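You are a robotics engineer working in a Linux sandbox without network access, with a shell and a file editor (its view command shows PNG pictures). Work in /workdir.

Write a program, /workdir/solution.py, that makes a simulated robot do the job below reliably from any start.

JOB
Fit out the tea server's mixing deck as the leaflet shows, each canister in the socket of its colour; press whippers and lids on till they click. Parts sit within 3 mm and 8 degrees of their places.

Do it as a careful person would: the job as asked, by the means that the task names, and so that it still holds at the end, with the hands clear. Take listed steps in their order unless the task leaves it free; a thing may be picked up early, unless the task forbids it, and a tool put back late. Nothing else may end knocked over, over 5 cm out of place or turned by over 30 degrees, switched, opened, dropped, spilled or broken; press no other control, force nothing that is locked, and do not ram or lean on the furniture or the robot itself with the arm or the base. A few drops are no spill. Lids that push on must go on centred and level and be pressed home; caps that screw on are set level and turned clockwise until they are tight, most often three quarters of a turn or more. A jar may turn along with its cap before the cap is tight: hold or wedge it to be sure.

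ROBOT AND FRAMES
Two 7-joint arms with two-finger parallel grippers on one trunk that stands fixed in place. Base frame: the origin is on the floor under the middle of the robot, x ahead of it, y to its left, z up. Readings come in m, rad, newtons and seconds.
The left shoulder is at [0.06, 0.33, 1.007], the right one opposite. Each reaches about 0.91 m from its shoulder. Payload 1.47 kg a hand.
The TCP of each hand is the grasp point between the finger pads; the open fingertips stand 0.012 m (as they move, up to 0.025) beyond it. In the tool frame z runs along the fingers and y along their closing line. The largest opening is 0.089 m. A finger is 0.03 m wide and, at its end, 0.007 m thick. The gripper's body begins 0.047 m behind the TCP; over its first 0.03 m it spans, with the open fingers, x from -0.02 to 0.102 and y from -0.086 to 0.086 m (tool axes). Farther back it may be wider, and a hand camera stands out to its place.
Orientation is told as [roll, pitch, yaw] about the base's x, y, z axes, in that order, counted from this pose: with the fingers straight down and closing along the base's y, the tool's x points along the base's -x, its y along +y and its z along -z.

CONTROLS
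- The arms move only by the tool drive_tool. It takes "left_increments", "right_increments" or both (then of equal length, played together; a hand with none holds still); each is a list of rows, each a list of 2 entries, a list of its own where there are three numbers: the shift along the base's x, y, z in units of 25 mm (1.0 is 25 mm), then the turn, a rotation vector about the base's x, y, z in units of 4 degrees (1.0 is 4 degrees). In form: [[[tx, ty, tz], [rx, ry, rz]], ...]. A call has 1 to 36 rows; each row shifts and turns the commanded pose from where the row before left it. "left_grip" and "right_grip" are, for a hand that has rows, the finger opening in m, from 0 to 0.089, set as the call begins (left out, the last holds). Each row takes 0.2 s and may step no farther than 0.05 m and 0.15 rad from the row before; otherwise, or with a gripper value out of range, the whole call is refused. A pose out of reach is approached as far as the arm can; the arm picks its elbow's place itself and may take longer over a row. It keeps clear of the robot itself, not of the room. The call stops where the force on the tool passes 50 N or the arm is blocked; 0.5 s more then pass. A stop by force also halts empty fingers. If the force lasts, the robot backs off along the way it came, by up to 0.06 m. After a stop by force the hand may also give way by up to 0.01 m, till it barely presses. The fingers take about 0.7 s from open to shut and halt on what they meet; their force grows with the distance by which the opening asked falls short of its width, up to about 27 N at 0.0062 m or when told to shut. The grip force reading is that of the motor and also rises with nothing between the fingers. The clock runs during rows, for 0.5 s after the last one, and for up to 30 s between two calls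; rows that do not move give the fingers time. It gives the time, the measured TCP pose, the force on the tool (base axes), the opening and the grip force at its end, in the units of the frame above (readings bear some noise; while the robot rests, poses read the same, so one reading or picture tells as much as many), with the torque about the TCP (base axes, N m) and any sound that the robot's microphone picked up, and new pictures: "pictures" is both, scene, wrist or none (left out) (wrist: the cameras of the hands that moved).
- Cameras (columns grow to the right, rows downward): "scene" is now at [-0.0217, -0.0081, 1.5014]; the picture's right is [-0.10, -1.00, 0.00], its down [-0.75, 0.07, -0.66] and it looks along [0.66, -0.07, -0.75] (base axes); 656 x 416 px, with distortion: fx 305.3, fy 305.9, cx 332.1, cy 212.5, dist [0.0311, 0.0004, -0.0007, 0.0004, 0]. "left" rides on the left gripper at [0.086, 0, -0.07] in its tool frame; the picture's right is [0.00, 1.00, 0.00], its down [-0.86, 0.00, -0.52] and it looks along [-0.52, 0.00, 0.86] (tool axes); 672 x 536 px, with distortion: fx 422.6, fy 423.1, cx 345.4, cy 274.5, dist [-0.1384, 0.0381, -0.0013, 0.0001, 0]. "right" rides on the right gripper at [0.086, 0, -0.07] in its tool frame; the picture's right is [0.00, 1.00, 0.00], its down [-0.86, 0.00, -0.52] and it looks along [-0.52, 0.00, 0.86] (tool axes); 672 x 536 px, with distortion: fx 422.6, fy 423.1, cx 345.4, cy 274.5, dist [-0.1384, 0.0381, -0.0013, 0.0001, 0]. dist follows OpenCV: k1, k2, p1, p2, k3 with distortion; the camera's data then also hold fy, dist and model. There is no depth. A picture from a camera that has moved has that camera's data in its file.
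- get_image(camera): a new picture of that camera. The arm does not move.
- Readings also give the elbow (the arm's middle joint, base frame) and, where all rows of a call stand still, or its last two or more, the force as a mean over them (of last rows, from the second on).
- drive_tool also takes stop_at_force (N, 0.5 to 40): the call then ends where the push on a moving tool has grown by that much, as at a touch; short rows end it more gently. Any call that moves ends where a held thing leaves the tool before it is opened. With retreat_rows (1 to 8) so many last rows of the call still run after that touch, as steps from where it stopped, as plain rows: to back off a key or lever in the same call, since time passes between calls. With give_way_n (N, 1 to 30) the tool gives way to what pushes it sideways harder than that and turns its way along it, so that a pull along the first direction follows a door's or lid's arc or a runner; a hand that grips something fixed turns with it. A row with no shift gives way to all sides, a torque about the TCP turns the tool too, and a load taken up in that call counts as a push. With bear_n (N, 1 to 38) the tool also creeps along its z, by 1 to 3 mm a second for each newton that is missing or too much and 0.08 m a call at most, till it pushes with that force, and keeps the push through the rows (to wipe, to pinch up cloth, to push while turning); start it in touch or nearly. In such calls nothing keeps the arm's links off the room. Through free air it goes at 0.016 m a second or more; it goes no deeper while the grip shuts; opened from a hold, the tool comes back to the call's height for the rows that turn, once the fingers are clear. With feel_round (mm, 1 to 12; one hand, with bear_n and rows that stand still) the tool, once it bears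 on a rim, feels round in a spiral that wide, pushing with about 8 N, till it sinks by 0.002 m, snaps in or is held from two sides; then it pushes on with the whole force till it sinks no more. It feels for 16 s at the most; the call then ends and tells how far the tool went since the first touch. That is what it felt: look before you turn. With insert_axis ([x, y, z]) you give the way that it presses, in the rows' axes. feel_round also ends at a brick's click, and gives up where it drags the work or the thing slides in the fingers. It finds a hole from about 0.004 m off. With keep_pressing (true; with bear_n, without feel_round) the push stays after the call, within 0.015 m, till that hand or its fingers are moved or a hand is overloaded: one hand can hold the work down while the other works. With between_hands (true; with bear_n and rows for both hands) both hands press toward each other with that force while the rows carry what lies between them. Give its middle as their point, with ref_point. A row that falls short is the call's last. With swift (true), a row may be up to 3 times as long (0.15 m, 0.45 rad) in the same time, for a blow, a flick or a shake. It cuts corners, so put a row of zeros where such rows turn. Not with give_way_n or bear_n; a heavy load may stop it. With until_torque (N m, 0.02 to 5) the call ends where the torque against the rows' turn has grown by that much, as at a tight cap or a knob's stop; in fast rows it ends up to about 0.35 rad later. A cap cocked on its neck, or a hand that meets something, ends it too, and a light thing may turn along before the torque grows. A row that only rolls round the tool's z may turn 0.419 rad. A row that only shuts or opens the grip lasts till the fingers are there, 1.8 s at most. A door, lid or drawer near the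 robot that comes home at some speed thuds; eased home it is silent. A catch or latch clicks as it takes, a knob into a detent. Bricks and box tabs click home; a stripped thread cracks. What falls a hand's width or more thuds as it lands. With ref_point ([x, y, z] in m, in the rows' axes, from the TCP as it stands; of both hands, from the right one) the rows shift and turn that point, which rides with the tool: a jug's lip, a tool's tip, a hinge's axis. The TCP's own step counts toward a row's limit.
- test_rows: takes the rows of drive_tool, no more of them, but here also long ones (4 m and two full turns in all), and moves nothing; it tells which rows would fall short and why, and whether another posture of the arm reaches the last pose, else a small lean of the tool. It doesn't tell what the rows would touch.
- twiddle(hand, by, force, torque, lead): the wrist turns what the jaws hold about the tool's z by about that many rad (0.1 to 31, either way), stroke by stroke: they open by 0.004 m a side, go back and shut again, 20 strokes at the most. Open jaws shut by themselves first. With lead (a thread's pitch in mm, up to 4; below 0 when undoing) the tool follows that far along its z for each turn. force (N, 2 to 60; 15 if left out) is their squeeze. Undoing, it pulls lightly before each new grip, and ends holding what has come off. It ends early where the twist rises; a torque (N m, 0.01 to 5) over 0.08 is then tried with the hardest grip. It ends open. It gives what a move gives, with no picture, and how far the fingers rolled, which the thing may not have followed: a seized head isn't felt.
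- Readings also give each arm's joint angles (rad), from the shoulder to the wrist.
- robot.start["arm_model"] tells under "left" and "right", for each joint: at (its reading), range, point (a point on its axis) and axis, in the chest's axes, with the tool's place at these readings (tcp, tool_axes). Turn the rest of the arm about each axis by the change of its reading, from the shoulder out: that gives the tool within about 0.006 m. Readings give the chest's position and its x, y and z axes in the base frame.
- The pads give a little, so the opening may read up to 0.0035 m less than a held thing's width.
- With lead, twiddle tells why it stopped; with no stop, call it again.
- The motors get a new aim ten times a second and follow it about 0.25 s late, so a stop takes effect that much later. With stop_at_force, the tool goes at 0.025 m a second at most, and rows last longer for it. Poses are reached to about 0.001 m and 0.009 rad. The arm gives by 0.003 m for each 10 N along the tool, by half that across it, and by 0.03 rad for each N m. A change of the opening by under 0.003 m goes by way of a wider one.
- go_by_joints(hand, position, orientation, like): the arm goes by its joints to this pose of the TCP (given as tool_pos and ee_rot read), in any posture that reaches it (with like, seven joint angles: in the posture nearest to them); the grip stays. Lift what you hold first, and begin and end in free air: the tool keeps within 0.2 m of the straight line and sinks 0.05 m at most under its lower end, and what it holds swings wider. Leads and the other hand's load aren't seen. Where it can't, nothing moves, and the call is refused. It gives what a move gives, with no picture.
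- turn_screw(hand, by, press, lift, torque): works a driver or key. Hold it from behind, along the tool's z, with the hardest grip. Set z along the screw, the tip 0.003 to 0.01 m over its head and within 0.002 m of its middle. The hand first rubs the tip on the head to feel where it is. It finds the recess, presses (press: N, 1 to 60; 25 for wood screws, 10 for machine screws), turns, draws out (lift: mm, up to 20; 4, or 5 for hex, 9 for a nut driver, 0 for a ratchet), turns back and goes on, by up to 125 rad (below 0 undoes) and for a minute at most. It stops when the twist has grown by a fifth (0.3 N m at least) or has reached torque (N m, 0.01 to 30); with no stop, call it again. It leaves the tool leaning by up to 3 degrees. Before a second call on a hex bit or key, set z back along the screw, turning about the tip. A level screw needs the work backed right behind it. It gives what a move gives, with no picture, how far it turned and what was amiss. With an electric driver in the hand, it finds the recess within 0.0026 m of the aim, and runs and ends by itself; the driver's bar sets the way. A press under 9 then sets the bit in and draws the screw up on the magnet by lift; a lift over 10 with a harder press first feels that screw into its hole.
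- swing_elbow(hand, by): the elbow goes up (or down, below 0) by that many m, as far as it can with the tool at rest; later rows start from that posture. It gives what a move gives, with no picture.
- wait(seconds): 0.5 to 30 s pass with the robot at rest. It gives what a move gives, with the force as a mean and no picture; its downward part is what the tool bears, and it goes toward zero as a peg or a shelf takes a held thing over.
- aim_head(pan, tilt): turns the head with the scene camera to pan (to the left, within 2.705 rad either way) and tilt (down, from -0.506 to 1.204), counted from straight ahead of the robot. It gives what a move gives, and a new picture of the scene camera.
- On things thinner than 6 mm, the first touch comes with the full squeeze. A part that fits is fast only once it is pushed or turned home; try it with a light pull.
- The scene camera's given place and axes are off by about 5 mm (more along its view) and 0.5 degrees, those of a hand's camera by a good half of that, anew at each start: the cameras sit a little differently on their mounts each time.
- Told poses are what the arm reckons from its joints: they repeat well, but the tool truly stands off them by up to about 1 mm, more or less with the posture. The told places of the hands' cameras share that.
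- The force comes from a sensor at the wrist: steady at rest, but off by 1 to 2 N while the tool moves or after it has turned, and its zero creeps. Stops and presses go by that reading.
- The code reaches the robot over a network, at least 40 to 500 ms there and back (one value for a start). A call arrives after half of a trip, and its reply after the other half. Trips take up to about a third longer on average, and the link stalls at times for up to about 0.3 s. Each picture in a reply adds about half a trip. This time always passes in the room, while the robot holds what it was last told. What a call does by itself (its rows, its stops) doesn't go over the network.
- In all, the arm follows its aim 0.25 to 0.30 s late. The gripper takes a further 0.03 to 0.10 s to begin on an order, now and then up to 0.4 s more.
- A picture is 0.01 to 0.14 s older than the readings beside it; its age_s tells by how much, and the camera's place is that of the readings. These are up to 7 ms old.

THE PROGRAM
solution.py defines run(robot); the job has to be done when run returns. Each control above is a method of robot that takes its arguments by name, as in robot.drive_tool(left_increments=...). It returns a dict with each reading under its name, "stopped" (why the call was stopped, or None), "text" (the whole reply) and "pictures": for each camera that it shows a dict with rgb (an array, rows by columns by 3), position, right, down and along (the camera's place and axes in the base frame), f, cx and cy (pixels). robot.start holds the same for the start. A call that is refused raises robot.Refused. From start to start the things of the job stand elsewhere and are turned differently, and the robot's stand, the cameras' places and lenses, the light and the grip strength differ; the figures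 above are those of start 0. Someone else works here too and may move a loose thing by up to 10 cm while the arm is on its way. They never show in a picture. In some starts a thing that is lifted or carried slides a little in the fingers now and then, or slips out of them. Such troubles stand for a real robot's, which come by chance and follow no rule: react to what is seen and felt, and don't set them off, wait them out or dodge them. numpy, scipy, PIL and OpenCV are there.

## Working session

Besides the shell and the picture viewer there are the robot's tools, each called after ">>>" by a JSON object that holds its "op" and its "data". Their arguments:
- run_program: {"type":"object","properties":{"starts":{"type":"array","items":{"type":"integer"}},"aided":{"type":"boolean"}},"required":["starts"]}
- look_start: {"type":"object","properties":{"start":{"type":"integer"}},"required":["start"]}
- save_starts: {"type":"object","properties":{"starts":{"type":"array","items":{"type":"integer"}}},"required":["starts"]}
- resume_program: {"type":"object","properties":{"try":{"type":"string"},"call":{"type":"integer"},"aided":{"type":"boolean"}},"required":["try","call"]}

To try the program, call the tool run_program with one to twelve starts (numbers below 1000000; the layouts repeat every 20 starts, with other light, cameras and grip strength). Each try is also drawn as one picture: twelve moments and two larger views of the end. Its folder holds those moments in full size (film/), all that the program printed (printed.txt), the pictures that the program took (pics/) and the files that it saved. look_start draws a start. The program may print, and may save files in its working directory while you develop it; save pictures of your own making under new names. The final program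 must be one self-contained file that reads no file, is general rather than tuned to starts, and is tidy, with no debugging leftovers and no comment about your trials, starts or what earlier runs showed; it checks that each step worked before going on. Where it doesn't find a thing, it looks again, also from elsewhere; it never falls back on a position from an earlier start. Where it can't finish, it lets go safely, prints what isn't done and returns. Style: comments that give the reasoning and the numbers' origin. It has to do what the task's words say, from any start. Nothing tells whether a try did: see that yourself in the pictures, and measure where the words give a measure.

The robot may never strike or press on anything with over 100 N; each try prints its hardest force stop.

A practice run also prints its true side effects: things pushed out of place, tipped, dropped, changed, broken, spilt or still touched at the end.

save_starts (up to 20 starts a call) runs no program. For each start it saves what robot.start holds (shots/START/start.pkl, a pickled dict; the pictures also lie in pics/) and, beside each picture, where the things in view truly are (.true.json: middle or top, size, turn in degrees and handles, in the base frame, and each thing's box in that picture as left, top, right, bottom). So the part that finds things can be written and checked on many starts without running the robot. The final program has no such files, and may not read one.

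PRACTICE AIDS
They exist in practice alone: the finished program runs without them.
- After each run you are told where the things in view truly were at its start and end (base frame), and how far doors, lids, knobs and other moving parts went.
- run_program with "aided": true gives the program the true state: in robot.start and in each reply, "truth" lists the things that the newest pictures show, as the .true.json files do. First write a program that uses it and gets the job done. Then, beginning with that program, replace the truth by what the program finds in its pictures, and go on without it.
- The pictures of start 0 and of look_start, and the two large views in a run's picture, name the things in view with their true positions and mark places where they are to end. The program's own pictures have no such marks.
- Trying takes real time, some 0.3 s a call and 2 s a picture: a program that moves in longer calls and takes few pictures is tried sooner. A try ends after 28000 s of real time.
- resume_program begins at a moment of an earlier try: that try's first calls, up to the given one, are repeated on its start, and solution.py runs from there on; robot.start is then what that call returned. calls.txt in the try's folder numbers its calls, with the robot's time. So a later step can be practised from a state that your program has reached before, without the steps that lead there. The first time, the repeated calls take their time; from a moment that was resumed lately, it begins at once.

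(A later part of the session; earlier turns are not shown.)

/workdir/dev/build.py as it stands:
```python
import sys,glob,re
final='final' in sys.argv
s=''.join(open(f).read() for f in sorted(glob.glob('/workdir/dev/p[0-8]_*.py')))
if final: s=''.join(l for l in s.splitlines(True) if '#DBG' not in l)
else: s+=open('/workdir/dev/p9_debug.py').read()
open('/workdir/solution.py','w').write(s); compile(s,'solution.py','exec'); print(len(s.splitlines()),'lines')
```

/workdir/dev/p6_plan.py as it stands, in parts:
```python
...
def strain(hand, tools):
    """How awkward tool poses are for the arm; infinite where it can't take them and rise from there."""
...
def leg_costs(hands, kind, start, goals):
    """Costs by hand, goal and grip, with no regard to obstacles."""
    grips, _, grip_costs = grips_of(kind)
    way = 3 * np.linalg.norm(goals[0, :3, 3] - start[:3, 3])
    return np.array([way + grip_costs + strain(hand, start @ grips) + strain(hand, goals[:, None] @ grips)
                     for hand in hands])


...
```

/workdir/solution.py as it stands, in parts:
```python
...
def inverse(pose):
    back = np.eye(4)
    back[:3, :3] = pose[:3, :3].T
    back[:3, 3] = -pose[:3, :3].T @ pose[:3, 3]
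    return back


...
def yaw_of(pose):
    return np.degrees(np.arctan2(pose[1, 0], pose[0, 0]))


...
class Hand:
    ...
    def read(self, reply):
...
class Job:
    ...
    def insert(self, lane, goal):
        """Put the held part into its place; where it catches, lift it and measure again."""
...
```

>>> {"op": "run_program", "data": {"starts": [117,119,124,125,126,127,128,129]}}

```text
start 117: the program ran to its end; ended at 464 s after 247 calls; force stops 0; side effects: none; picture: runs/022_start117/film.png
truly, at the start (base frame, m): mixing deck middle [0.695, -0.03, 0.77], turned -90.0 degrees; mixing bowl middle [0.574, -0.202, 0.767], turned -90.0 degrees; blue funnel middle [0.667, -0.202, 0.76], turned -90.0 degrees; green canister middle [0.594, 0.22, 0.791], turned -90.0 degrees; mixing bowl middle [0.574, -0.284, 0.767], turned -90.0 degrees; blue funnel middle [0.667, -0.284, 0.76], turned -90.0 degrees; brown canister middle [0.594, 0.302, 0.791], turned -90.0 degrees; mixing bowl middle [0.574, -0.366, 0.767], turned -90.0 degrees; blue funnel middle [0.667, -0.366, 0.76], turned -90.0 degrees; red canister middle [0.594, 0.138, 0.791], turned -90.0 degrees; yellow whipper middle [0.738, -0.202, 0.769], turned -90.0 degrees; canister lid middle [0.73, 0.138, 0.758], turned -90.0 degrees; yellow whipper middle [0.738, -0.284, 0.769], turned -90.0 degrees; canister lid middle [0.73, 0.22, 0.758], turned -90.0 degrees; yellow whipper middle [0.738, -0.366, 0.769], turned -90.0 degrees; canister lid middle [0.73, 0.302, 0.758], turned -90.0 degrees
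truly, at the end (base frame, m): mixing deck middle [0.695, -0.03, 0.77], turned -90.0 degrees; mixing bowl middle [0.649, 0.048, 0.787], turned -91.0 degrees; blue funnel middle [0.658, 0.048, 0.808], turned -90.0 degrees; green canister middle [0.711, 0.048, 0.811], turned -90.0 degrees; mixing bowl middle [0.649, -0.03, 0.787], turned -88.0 degrees; blue funnel middle [0.659, -0.029, 0.808], turned -90.0 degrees; brown canister middle [0.711, -0.03, 0.811], turned -90.0 degrees; mixing bowl middle [0.649, -0.108, 0.787], turned -89.0 degrees; blue funnel middle [0.658, -0.108, 0.808], turned -90.0 degrees; red canister middle [0.712, -0.108, 0.811], turned -90.0 degrees; yellow whipper middle [0.658, 0.048, 0.795], turned -112.0 degrees; canister lid middle [0.737, 0.048, 0.854], turned -90.0 degrees; yellow whipper middle [0.658, -0.03, 0.795], turned -90.0 degrees; canister lid middle [0.737, -0.108, 0.854], turned -90.0 degrees; yellow whipper middle [0.658, -0.108, 0.795], turned -90.0 degrees; canister lid middle [0.737, -0.03, 0.854], turned -90.0 degrees
All parts are fitted.

start 119: the program ran to its end; ended at 466 s after 259 calls; force stops 0; side effects: none; picture: runs/022_start119/film.png
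truly, at the start (base frame, m): mixing deck middle [0.691, -0.072, 0.77], turned -90.0 degrees; mixing bowl middle [0.57, -0.244, 0.767], turned -90.0 degrees; blue funnel middle [0.663, -0.244, 0.76], turned -90.0 degrees; green canister middle [0.59, 0.178, 0.791], turned -90.0 degrees; mixing bowl middle [0.57, -0.326, 0.767], turned -90.0 degrees; blue funnel middle [0.663, -0.326, 0.76], turned -90.0 degrees; brown canister middle [0.59, 0.26, 0.791], turned -90.0 degrees; mixing bowl middle [0.57, -0.408, 0.767], turned -90.0 degrees; blue funnel middle [0.663, -0.408, 0.76], turned -90.0 degrees; red canister middle [0.59, 0.096, 0.791], turned -90.0 degrees; yellow whipper middle [0.734, -0.244, 0.769], turned -90.0 degrees; canister lid middle [0.726, 0.096, 0.758], turned -90.0 degrees; yellow whipper middle [0.734, -0.326, 0.769], turned -90.0 degrees; canister lid middle [0.726, 0.178, 0.758], turned -90.0 degrees; yellow whipper middle [0.734, -0.408, 0.769], turned -90.0 degrees; canister lid middle [0.726, 0.26, 0.758], turned -90.0 degrees
truly, at the end (base frame, m): mixing deck middle [0.691, -0.072, 0.77], turned -90.0 degrees; mixing bowl middle [0.645, 0.006, 0.787], turned -90.0 degrees; blue funnel middle [0.654, 0.006, 0.808], turned -91.0 degrees; green canister middle [0.708, 0.007, 0.811], turned -90.0 degrees; mixing bowl middle [0.645, -0.071, 0.787], turned -90.0 degrees; blue funnel middle [0.655, -0.072, 0.808], turned -91.0 degrees; brown canister middle [0.707, -0.072, 0.811], turned -90.0 degrees; mixing bowl middle [0.646, -0.15, 0.787], turned -90.0 degrees; blue funnel middle [0.655, -0.15, 0.808], turned -91.0 degrees; red canister middle [0.707, -0.15, 0.811], turned -90.0 degrees; yellow whipper middle [0.654, 0.006, 0.795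], turned -90.0 degrees; canister lid middle [0.733, 0.007, 0.854], turned -90.0 degrees; yellow whipper middle [0.654, -0.072, 0.795], turned -90.0 degrees; canister lid middle [0.733, -0.15, 0.854], turned -90.0 degrees; yellow whipper middle [0.654, -0.15, 0.795], turned -90.0 degrees; canister lid middle [0.733, -0.072, 0.854], turned -90.0 degrees
All parts are fitted.

start 124: the program ran to its end; ended at 504 s after 244 calls; force stops 0; side effects: none; picture: runs/022_start124/film.png
truly, at the start (base frame, m): mixing deck middle [0.685, -0.033, 0.77], turned -89.0 degrees; mixing bowl middle [0.568, -0.208, 0.767], turned -89.0 degrees; blue funnel middle [0.661, -0.206, 0.76], turned -89.0 degrees; green canister middle [0.58, 0.215, 0.791], turned -89.0 degrees; mixing bowl middle [0.569, -0.29, 0.767], turned -89.0 degrees; blue funnel middle [0.662, -0.288, 0.76], turned -89.0 degrees; brown canister middle [0.578, 0.297, 0.791], turned -89.0 degrees; mixing bowl middle [0.571, -0.372, 0.767], turned -89.0 degrees; blue funnel middle [0.664, -0.37, 0.76], turned -89.0 degrees; red canister middle [0.581, 0.133, 0.791], turned -89.0 degrees; yellow whipper middle [0.732, -0.204, 0.769], turned -89.0 degrees; canister lid middle [0.717, 0.135, 0.758], turned -89.0 degrees; yellow whipper middle [0.733, -0.286, 0.769], turned -89.0 degrees; canister lid middle [0.715, 0.217, 0.758], turned -89.0 degrees; yellow whipper middle [0.735, -0.368, 0.769], turned -89.0 degrees; canister lid middle [0.713, 0.299, 0.758], turned -89.0 degrees
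truly, at the end (base frame, m): mixing deck middle [0.685, -0.033, 0.77], turned -89.0 degrees; mixing bowl middle [0.638, 0.043, 0.787], turned -89.0 degrees; blue funnel middle [0.647, 0.043, 0.808], turned -88.0 degrees; green canister middle [0.7, 0.045, 0.811], turned -89.0 degrees; mixing bowl middle [0.64, -0.034, 0.787], turned -88.0 degrees; blue funnel middle [0.65, -0.034, 0.808], turned -87.0 degrees; brown canister middle [0.702, -0.032, 0.811], turned -89.0 degrees; mixing bowl middle [0.641, -0.112, 0.787], turned -89.0 degrees; blue funnel middle [0.651, -0.112, 0.808], turned -89.0 degrees; red canister middle [0.704, -0.111, 0.811], turned -89.0 degrees; yellow whipper middle [0.647, 0.044, 0.795], turned -87.0 degrees; canister lid middle [0.726, 0.045, 0.854], turned -89.0 degrees; yellow whipper middle [0.648, -0.034, 0.795], turned -88.0 degrees; canister lid middle [0.729, -0.11, 0.854], turned -89.0 degrees; yellow whipper middle [0.65, -0.112, 0.795], turned -87.0 degrees; canister lid middle [0.728, -0.032, 0.854], turned -89.0 degrees
Trouble: the bowl is no longer where it was
All parts are fitted.

start 125: the program ran to its end; ended at 842 s after 384 calls; force stops 0; side effects: none; picture: runs/022_start125/film.png
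truly, at the start (base frame, m): mixing deck middle [0.69, -0.063, 0.77], turned -90.0 degrees; mixing bowl middle [0.569, -0.235, 0.767], turned -90.0 degrees; blue funnel middle [0.662, -0.235, 0.76], turned -90.0 degrees; green canister middle [0.588, 0.187, 0.791], turned -90.0 degrees; mixing bowl middle [0.57, -0.317, 0.767], turned -90.0 degrees; blue funnel middle [0.663, -0.317, 0.76], turned -90.0 degrees; brown canister middle [0.588, 0.269, 0.791], turned -90.0 degrees; mixing bowl middle [0.57, -0.399, 0.767], turned -90.0 degrees; blue funnel middle [0.663, -0.399, 0.76], turned -90.0 degrees; red canister middle [0.589, 0.105, 0.791], turned -90.0 degrees; yellow whipper middle [0.733, -0.235, 0.769], turned -90.0 degrees; canister lid middle [0.724, 0.105, 0.758], turned -90.0 degrees; canister lid middle [0.724, 0.187, 0.758], turned -90.0 degrees; yellow whipper middle [0.734, -0.399, 0.769], turned -90.0 degrees; canister lid middle [0.724, 0.269, 0.758], turned -90.0 degrees; beige work board middle [0.69, -0.063, 0.745], turned -90.0 degrees
truly, at the end (base frame, m): mixing deck middle [0.69, -0.063, 0.77], turned -90.0 degrees; mixing bowl middle [0.644, -0.141, 0.787], turned -90.0 degrees; blue funnel middle [0.654, 0.015, 0.808], turned -80.0 degrees; green canister middle [0.707, 0.015, 0.811], turned -90.0 degrees; mixing bowl middle [0.644, 0.015, 0.787], turned -90.0 degrees; blue funnel middle [0.653, -0.063, 0.808], turned -89.0 degrees; brown canister middle [0.707, -0.063, 0.811], turned -90.0 degrees; mixing bowl middle [0.644, -0.063, 0.787], turned -90.0 degrees; blue funnel middle [0.654, -0.141, 0.808], turned -54.0 degrees; red canister middle [0.707, -0.14, 0.811], turned -90.0 degrees; yellow whipper middle [0.653, 0.015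, 0.795], turned -89.0 degrees; canister lid middle [0.732, 0.015, 0.854], turned -90.0 degrees; yellow whipper middle [0.653, -0.063, 0.795], turned -89.0 degrees; canister lid middle [0.733, -0.14, 0.854], turned -90.0 degrees; yellow whipper middle [0.653, -0.141, 0.795], turned -90.0 degrees; canister lid middle [0.733, -0.063, 0.854], turned -90.0 degrees
Trouble: the bowl has slid in the fingers
Trouble: the bowl has slid in the fingers
Trouble: the bowl has slid in the fingers
Trouble: the bowl has slid in the fingers
Trouble: the funnel slipped out of the right hand
All parts are fitted.

start 126: the program ran to its end; ended at 579 s after 280 calls; force stops 0; side effects: none; picture: runs/022_start126/film.png
truly, at the start (base frame, m): mixing deck middle [0.69, -0.053, 0.77], turned -91.0 degrees; mixing bowl middle [0.565, -0.222, 0.767], turned -91.0 degrees; blue funnel middle [0.658, -0.224, 0.76], turned -91.0 degrees; green canister middle [0.594, 0.2, 0.791], turned -91.0 degrees; mixing bowl middle [0.563, -0.304, 0.767], turned -91.0 degrees; blue funnel middle [0.656, -0.306, 0.76], turned -91.0 degrees; brown canister middle [0.596, 0.281, 0.791], turned -91.0 degrees; mixing bowl middle [0.562, -0.386, 0.767], turned -91.0 degrees; blue funnel middle [0.655, -0.388, 0.76], turned -91.0 degrees; red canister middle [0.593, 0.118, 0.791], turned -91.0 degrees; yellow whipper middle [0.729, -0.225, 0.769], turned -91.0 degrees; canister lid middle [0.728, 0.115, 0.758], turned -91.0 degrees; yellow whipper middle [0.727, -0.307, 0.769], turned -91.0 degrees; canister lid middle [0.73, 0.197, 0.758], turned -91.0 degrees; yellow whipper middle [0.726, -0.389, 0.769], turned -91.0 degrees; canister lid middle [0.731, 0.279, 0.758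], turned -91.0 degrees
truly, at the end (base frame, m): mixing deck middle [0.69, -0.052, 0.77], turned -91.0 degrees; mixing bowl middle [0.646, 0.026, 0.787], turned -92.0 degrees; blue funnel middle [0.656, 0.026, 0.808], turned -93.0 degrees; green canister middle [0.708, 0.024, 0.811], turned -91.0 degrees; mixing bowl middle [0.644, -0.052, 0.787], turned -90.0 degrees; blue funnel middle [0.654, -0.052, 0.808], turned -92.0 degrees; brown canister middle [0.707, -0.052, 0.811], turned -91.0 degrees; mixing bowl middle [0.643, -0.13, 0.787], turned -91.0 degrees; blue funnel middle [0.651, -0.13, 0.808], turned -92.0 degrees; red canister middle [0.705, -0.13, 0.811], turned -91.0 degrees; yellow whipper middle [0.654, 0.026, 0.795], turned -93.0 degrees; canister lid middle [0.734, 0.024, 0.854], turned -91.0 degrees; yellow whipper middle [0.653, -0.052, 0.795], turned -92.0 degrees; canister lid middle [0.73, -0.13, 0.854], turned -91.0 degrees; yellow whipper middle [0.651, -0.13, 0.795], turned -92.0 degrees; canister lid middle [0.732, -0.053, 0.854], turned -91.0 degrees
Trouble: the lid slipped out of the left hand
All parts are fitted.

start 127: the program ran to its end; ended at 547 s after 282 calls; force stops 0; side effects: none; picture: runs/022_start127/film.png
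truly, at the start (base frame, m): mixing deck middle [0.689, -0.049, 0.77], turned -90.0 degrees; mixing bowl middle [0.568, -0.221, 0.767], turned -90.0 degrees; blue funnel middle [0.661, -0.221, 0.76], turned -90.0 degrees; green canister middle [0.588, 0.201, 0.791], turned -90.0 degrees; mixing bowl middle [0.568, -0.303, 0.767], turned -90.0 degrees; blue funnel middle [0.661, -0.303, 0.76], turned -90.0 degrees; brown canister middle [0.588, 0.283, 0.791], turned -90.0 degrees; mixing bowl middle [0.568, -0.385, 0.767], turned -90.0 degrees; blue funnel middle [0.661, -0.385, 0.76], turned -90.0 degrees; red canister middle [0.588, 0.119, 0.791], turned -90.0 degrees; yellow whipper middle [0.732, -0.221, 0.769], turned -90.0 degrees; canister lid middle [0.724, 0.119, 0.758], turned -90.0 degrees; yellow whipper middle [0.732, -0.303, 0.769], turned -90.0 degrees; canister lid middle [0.724, 0.201, 0.758], turned -90.0 degrees; yellow whipper middle [0.732, -0.385, 0.769], turned -90.0 degrees; canister lid middle [0.724, 0.283, 0.758], turned -90.0 degrees
truly, at the end (base frame, m): mixing deck middle [0.689, -0.049, 0.77], turned -90.0 degrees; mixing bowl middle [0.643, 0.03, 0.787], turned -91.0 degrees; blue funnel middle [0.653, 0.03, 0.808], turned -91.0 degrees; green canister middle [0.706, 0.029, 0.811], turned -90.0 degrees; mixing bowl middle [0.643, -0.049, 0.787], turned -90.0 degrees; blue funnel middle [0.652, -0.048, 0.808], turned -90.0 degrees; brown canister middle [0.706, -0.049, 0.811], turned -90.0 degrees; mixing bowl middle [0.644, -0.127, 0.787], turned -90.0 degrees; blue funnel middle [0.652, -0.127, 0.808], turned -91.0 degrees; red canister middle [0.706, -0.127, 0.811], turned -90.0 degrees; yellow whipper middle [0.652,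 0.029, 0.795], turned -90.0 degrees; canister lid middle [0.731, 0.029, 0.854], turned -90.0 degrees; yellow whipper middle [0.652, -0.049, 0.795], turned -90.0 degrees; canister lid middle [0.731, -0.127, 0.854], turned -91.0 degrees; yellow whipper middle [0.652, -0.127, 0.795], turned -90.0 degrees; canister lid middle [0.732, -0.049, 0.854], turned -90.0 degrees
Trouble: the bowl is no longer where it was
Trouble: the lid has slid in the fingers
All parts are fitted.

start 128: the program ran to its end; ended at 465 s after 264 calls; force stops 0; side effects: none; picture: runs/022_start128/film.png
truly, at the start (base frame, m): mixing deck middle [0.698, -0.043, 0.77], turned -91.0 degrees; mixing bowl middle [0.575, -0.213, 0.767], turned -91.0 degrees; blue funnel middle [0.668, -0.214, 0.76], turned -91.0 degrees; green canister middle [0.601, 0.208, 0.791], turned -91.0 degrees; mixing bowl middle [0.574, -0.295, 0.767], turned -91.0 degrees; blue funnel middle [0.667, -0.296, 0.76], turned -91.0 degrees; brown canister middle [0.602, 0.29, 0.791], turned -91.0 degrees; mixing bowl middle [0.573, -0.377, 0.767], turned -91.0 degrees; blue funnel middle [0.666, -0.378, 0.76], turned -91.0 degrees; red canister middle [0.6, 0.126, 0.791], turned -91.0 degrees; yellow whipper middle [0.739, -0.215, 0.769], turned -91.0 degrees; canister lid middle [0.735, 0.125, 0.758], turned -91.0 degrees; yellow whipper middle [0.738, -0.297, 0.769], turned -91.0 degrees; canister lid middle [0.736, 0.207, 0.758], turned -91.0 degrees; yellow whipper middle [0.737, -0.379, 0.769], turned -91.0 degrees; canister lid middle [0.737, 0.289, 0.758], turned -91.0 degrees
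truly, at the end (base frame, m): mixing deck middle [0.698, -0.043, 0.77], turned -91.0 degrees; mixing bowl middle [0.654, 0.036, 0.787], turned -91.0 degrees; blue funnel middle [0.663, 0.036, 0.808], turned -92.0 degrees; green canister middle [0.716, 0.035, 0.811], turned -90.0 degrees; mixing bowl middle [0.653, -0.042, 0.787], turned -91.0 degrees; blue funnel middle [0.663, -0.041, 0.808], turned -91.0 degrees; brown canister middle [0.714, -0.042, 0.811], turned -91.0 degrees; mixing bowl middle [0.652, -0.12, 0.787], turned -90.0 degrees; blue funnel middle [0.661, -0.12, 0.808], turned -92.0 degrees; red canister middle [0.715, -0.12, 0.811], turned -91.0 degrees; yellow whipper middle [0.662, 0.036, 0.795], turned -91.0 degrees; canister lid middle [0.742, 0.035, 0.854], turned -90.0 degrees; yellow whipper middle [0.661, -0.042, 0.795], turned -91.0 degrees; canister lid middle [0.74, -0.121, 0.854], turned -91.0 degrees; yellow whipper middle [0.66, -0.12, 0.795], turned -91.0 degrees; canister lid middle [0.74, -0.043, 0.854], turned -91.0 degrees
Trouble: the bowl is no longer where it was
All parts are fitted.

start 129: the program ran to its end; ended at 438 s after 236 calls; force stops 0; side effects: none; picture: runs/022_start129/film.png
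truly, at the start (base frame, m): mixing deck middle [0.684, -0.01, 0.77], turned -89.0 degrees; mixing bowl middle [0.565, -0.184, 0.767], turned -89.0 degrees; blue funnel middle [0.658, -0.183, 0.76], turned -89.0 degrees; green canister middle [0.579, 0.238, 0.791], turned -89.0 degrees; mixing bowl middle [0.566, -0.266, 0.767], turned -89.0 degrees; blue funnel middle [0.659, -0.265, 0.76], turned -89.0 degrees; brown canister middle [0.578, 0.32, 0.791], turned -89.0 degrees; mixing bowl middle [0.568, -0.348, 0.767], turned -89.0 degrees; blue funnel middle [0.661, -0.347, 0.76], turned -89.0 degrees; red canister middle [0.581, 0.156, 0.791], turned -89.0 degrees; yellow whipper middle [0.729, -0.181, 0.769], turned -89.0 degrees; canister lid middle [0.716, 0.158, 0.758], turned -89.0 degrees; yellow whipper middle [0.73, -0.263, 0.769], turned -89.0 degrees; canister lid middle [0.715, 0.24, 0.758], turned -89.0 degrees; yellow whipper middle [0.732, -0.345, 0.769], turned -89.0 degrees; canister lid middle [0.714, 0.322, 0.758], turned -89.0 degrees
truly, at the end (base frame, m): mixing deck middle [0.684, -0.01, 0.77], turned -89.0 degrees; mixing bowl middle [0.637, 0.067, 0.787], turned -91.0 degrees; blue funnel middle [0.646, 0.066, 0.808], turned -88.0 degrees; green canister middle [0.7, 0.068, 0.811], turned -89.0 degrees; mixing bowl middle [0.637, -0.011, 0.787], turned -88.0 degrees; blue funnel middle [0.647, -0.012, 0.808], turned -87.0 degrees; brown canister middle [0.701, -0.01, 0.811], turned -89.0 degrees; mixing bowl middle [0.639, -0.089, 0.787], turned -89.0 degrees; blue funnel middle [0.648, -0.089, 0.808], turned -90.0 degrees; red canister middle [0.701, -0.088, 0.811], turned -89.0 degrees; yellow whipper middle [0.646, 0.067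, 0.795], turned -88.0 degrees; canister lid middle [0.725, 0.068, 0.854], turned -89.0 degrees; yellow whipper middle [0.647, -0.011, 0.795], turned -88.0 degrees; canister lid middle [0.727, -0.088, 0.854], turned -89.0 degrees; yellow whipper middle [0.648, -0.089, 0.795], turned -88.0 degrees; canister lid middle [0.726, -0.01, 0.854], turned -89.0 degrees
All parts are fitted.
```

```bash
cd /workdir; grep -E "held|hold|TROUBLE|== |aside" runs/022_start125/log.txt | cut -c1-170 | head -34; echo; grep -E "inspect" runs/022_start117/log.txt | cut -c1-100 | head -14; grep "== whipper" runs/022_start117/log.txt
```

```text
 32   63 == bowl 0 right 0.91 75.00 <578 -234 785 h-11 t10> <651 16 805 h-11 t10>
 40   82 held 0.62 [0.1 -0.5 0.1 -0.7 1.5 -0.5] 0.87 [0.6 -0.5 -0.1 1.8 42.0 1.1]
 40   82 hold 0.87 0.70 [0.6 -0.5 -0.1 1.8 42.0 1.1]
 40   82 TROUBLE the bowl has slid in the fingers
 40   82 aside <802.4 -345.8 755.8 y26.3 l7.2> <798 -348 790 h15 t15>
 60  148 == bowl 0 right 1.16 75.00 <578 -317 785 h12 t10> <651 15 805 h11 t10>
 67  161 held 0.48 [-0.8 0.4 -0.7 0.4 -0.1 0.2] 0.87 [0.7 0.4 1.3 0.4 59.1 0.2]
 67  161 hold 0.87 0.69 [0.7 0.4 1.3 0.4 59.1 0.2]
 67  161 TROUBLE the bowl has slid in the fingers
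 67  161 aside <563.9 -280.4 752.8 y-11.3 l3.4> <562 -280 789 h-0 t10>
 88  230 == bowl 0 right 1.61 75.00 <561 -281 785 h22 t10> <652 15 805 h34 t10>
 95  243 held 0.54 [-0.6 -0.1 -0.3 -0.8 3.1 -0.6] 0.90 [0.3 -0.1 1.2 0.2 43.4 -0.0]
 95  243 hold 0.90 0.69 [0.3 -0.1 1.2 0.2 43.4 -0.0]
 95  243 TROUBLE the bowl has slid in the fingers
 95  243 aside <562.4 -279.7 751.4 y-3.6 l2.5> <563 -279 787 h30 t5>
115  311 == bowl 0 right 1.89 75.00 <562 -280 783 h7 t0> <653 16 803 h11 t0>
122  324 hold 0.87 0.65 [-0.5 -0.8 -0.5 5.0 -3.1 0.0]
128  332 == bowl 1 right 1.16 75.00 <578 -399 785 h11 t10> <652 -63 805 h11 t10>
135  345 hold 0.91 0.68 [-0.4 0.1 0.2 0.5 -0.3 0.3]
141  354 == bowl 2 right 1.30 75.00 <799 -348 786 h15 t20> <650 -140 806 h-11 t20>
148  366 held 0.36 [-0.3 0.0 0.1 -0.6 0.3 -0.8] 0.88 [-1.2 -0.6 9.7 2.5 117.3 2.6]
148  366 hold 0.88 0.68 [-1.2 -0.6 9.7 2.5 117.3 2.6]
148  366 TROUBLE the bowl has slid in the fingers
148  366 aside <563.4 -277.0 751.6 y11.3 l1.7> <561 -278 798 h-0 t15>
169  440 == bowl 2 right 0.77 75.00 <561 -277 785 h22 t10> <651 -141 805 h11 t10>
176  453 hold 0.86 0.69 [0.1 -0.6 0.0 1.5 1.0 1.1]
183  463 == whipper 0 right 0.82 35.00 <731 -234 796 h0 t10> <650 16 821 h0 t10>
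190  478 hold 0.85 0.60 [-0.1 -0.2 -0.0 0.5 0.4 0.3]
195  486 == whipper 1 right 0.83 35.00 <732 -316 796 h-0 t10> <651 -62 821 h0 t10>
202  499 hold 0.81 0.59 [-0.6 -0.2 -0.6 -0.5 0.4 -0.3]
207  507 == whipper 2 right 0.84 35.00 <732 -398 796 h0 t10> <651 -140 821 h0 t10>
214  518 hold 0.80 0.60 [-0.5 -0.9 -0.3 -0.6 0.2 -0.4]
219  526 == funnel 0 right 0.81 62.00 <596 -224 781 h-10 t10> <651 15 829 h-0 t10>
226  537 hold 0.90 0.86 [0.2 -0.3 -0.2 3.2 3.1 2.2]

 72  139 inspect deck 0.96 0.69 [-0.4 0.3 0.2 -2.3 3.9 -1.5]
 72  139 inspect bowl 0 0.59 0.82 -5.49 [-3.2 -2.7 -0.1]
 72  139 inspect bowl 1 0.42 0.85 -10.34 [-3.3 1.2 -0.2]
 72  139 inspect bowl 2 0.60 0.81 4.39 [-2.6 2.1 -0.5]
 74  142 inspect deck 0.94 0.69 [0.4 -0.2 -0.6 0.5 -3.2 1.3]
 74  142 inspect bowl 0 0.67 0.84 0.19 [-1.0 0.4 -0.4]
 74  142 inspect bowl 1 0.92 0.82 -0.08 [-1.0 0.3 0.5]
 74  142 inspect bowl 2 0.78 0.60 0.07 [-1.0 0.1 -0.4]
 76  145 inspect deck 0.97 0.71 [0.4 0.5 -0.2 2.6 0.9 0.9]
 76  145 inspect bowl 0 0.95 0.68 -0.53 [-0.7 -1.0 0.5]
 76  145 inspect bowl 1 0.91 0.81 1.12 [-0.9 -0.5 0.5]
 76  145 inspect bowl 2 0.66 0.82 -3.05 [-3.5 -2.5 -0.2]
156  273 inspect deck 0.98 0.68 [-0.6 0.3 0.4 -1.5 5.2 -1.0]
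156  273 inspect funnel 2 0.96 0.88 -0.18 [0.1 0.0 -0.3]
 76  145 == whipper 0 right 1.02 35.00 <736 -201 796 h-0 t10> <656 49 821 h-22 t10>
 90  171 == whipper 1 right 0.83 35.00 <736 -283 796 h-0 t10> <655 -30 821 h-0 t10>
103  193 == whipper 2 right 0.84 35.00 <736 -365 796 h0 t10> <655 -108 821 h-0 t10>
```

```bash
cd /workdir/dev; mkdir -p old/c7; cp p[0-9]_*.py old/c7/; python3 - <<'E'
import sys
sys.path.insert(0,'/workdir/dev'); from ed import *
sub('p6_plan.py','''    way = 3 * np.linalg.norm(goals[0, :3, 3] - start[:3, 3])
    return np.array([way + grip_costs + strain(hand, start @ grips) + strain(hand, goals[:, None] @ grips)
                     for hand in hands])
''','''    turns = np.abs([yaw_of(inverse(start) @ goal) for goal in goals])       # no part is turned more than it needs
    costs = grip_costs + 3 * np.linalg.norm(goals[0, :3, 3] - start[:3, 3]) + 1.5 * (turns > turns.min())[:, None]
    return np.array([costs + strain(hand, start @ grips) + strain(hand, goals[:, None] @ grips) for hand in hands])
''')
E
python3 build.py; python3 t33.py 1 7; python3 t33.py 2 10; python3 build.py final; awk 'length>120' ../solution.py | wc -l; grep -n -i -E "DBG|note\(|STATE|pickle|open\(|truth|staging" ../solution.py; python3 - <<'E'
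# every name that the final file loads must be defined somewhere in it
import ast,builtins
t=ast.parse(open('/workdir/solution.py').read())
d=set(dir(builtins)); u=set()
for n in ast.walk(t):
    if isinstance(n,(ast.FunctionDef,ast.ClassDef)): d.add(n.name)
    elif isinstance(n,ast.arg): d.add(n.arg)
    elif isinstance(n,ast.alias): d.add(n.asname or n.name)
    elif isinstance(n,ast.ExceptHandler) and n.name: d.add(n.name)
    elif isinstance(n,ast.Name): (u if isinstance(n.ctx,ast.Load) else d).add(n.id)
attrs={n.attr for n in ast.walk(t) if isinstance(n,ast.Attribute)}
print('undefined',u-d); print('unused',[n.name for n in ast.walk(t) if isinstance(n,(ast.FunctionDef,ast.ClassDef)) and n.name not in u|attrs and not n.name.startswith('__')], [n for n in d-u-set(dir(builtins)) if n.isupper() and n not in attrs])
E
cp ../solution.py old/final_a.py
```

```text
1993 lines
bowl 522; whipper 576; funnel 384; canister 72; lid 96; 
0 0 canister 0 [-138. -329.] y-67 r(3.5) 0s
0 1 bowl 1 [  95. -338.] y-51 r(1.7) 0s
0 2 canister 2 [ -23. -321.] y180 r(11.3) r(3.8) 1s
0 3 lid 2 [144. 126.] y-126 rescue can0(3) rescue 5(10) r(3.0) 10s
0 4 canister 0 [-109.  151.] y180 l(11.2) l(3.7) 1s
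0 5 whipper 0 [117. 295.] y129 l(2.4) 0s
0 6 funnel 1 [100. 195.] y86 l(0.8) 0s
bowl 522; whipper 576; funnel 384; canister 72; lid 96; 
0 0 canister 0 [-138. -329.] y-67 r(3.5) 0s
0 1 bowl 1 [  95. -338.] y-51 r(1.7) 0s
0 2 canister 2 [ -23. -321.] y180 r(11.3) r(3.8) 1s
0 3 lid 2 [144. 126.] y-126 rescue can0(3) rescue 5(10) r(3.0) 10s
0 4 canister 0 [-109.  151.] y180 l(11.2) l(3.7) 1s
0 5 whipper 0 [117. 295.] y129 l(2.4) 0s
0 6 funnel 1 [100. 195.] y86 l(0.8) 0s
0 7 canister 0 [ -49. -238.] y162 r(11.9) l(4.2) 1s
0 8 bowl 2 [-134.  -65.] y71 r(1.4) 0s
0 9 canister 2 [ -40. -268.] y-134 r(12.0) r(3.8) 1s
1884 lines
0
undefined set()
unused [] []
```

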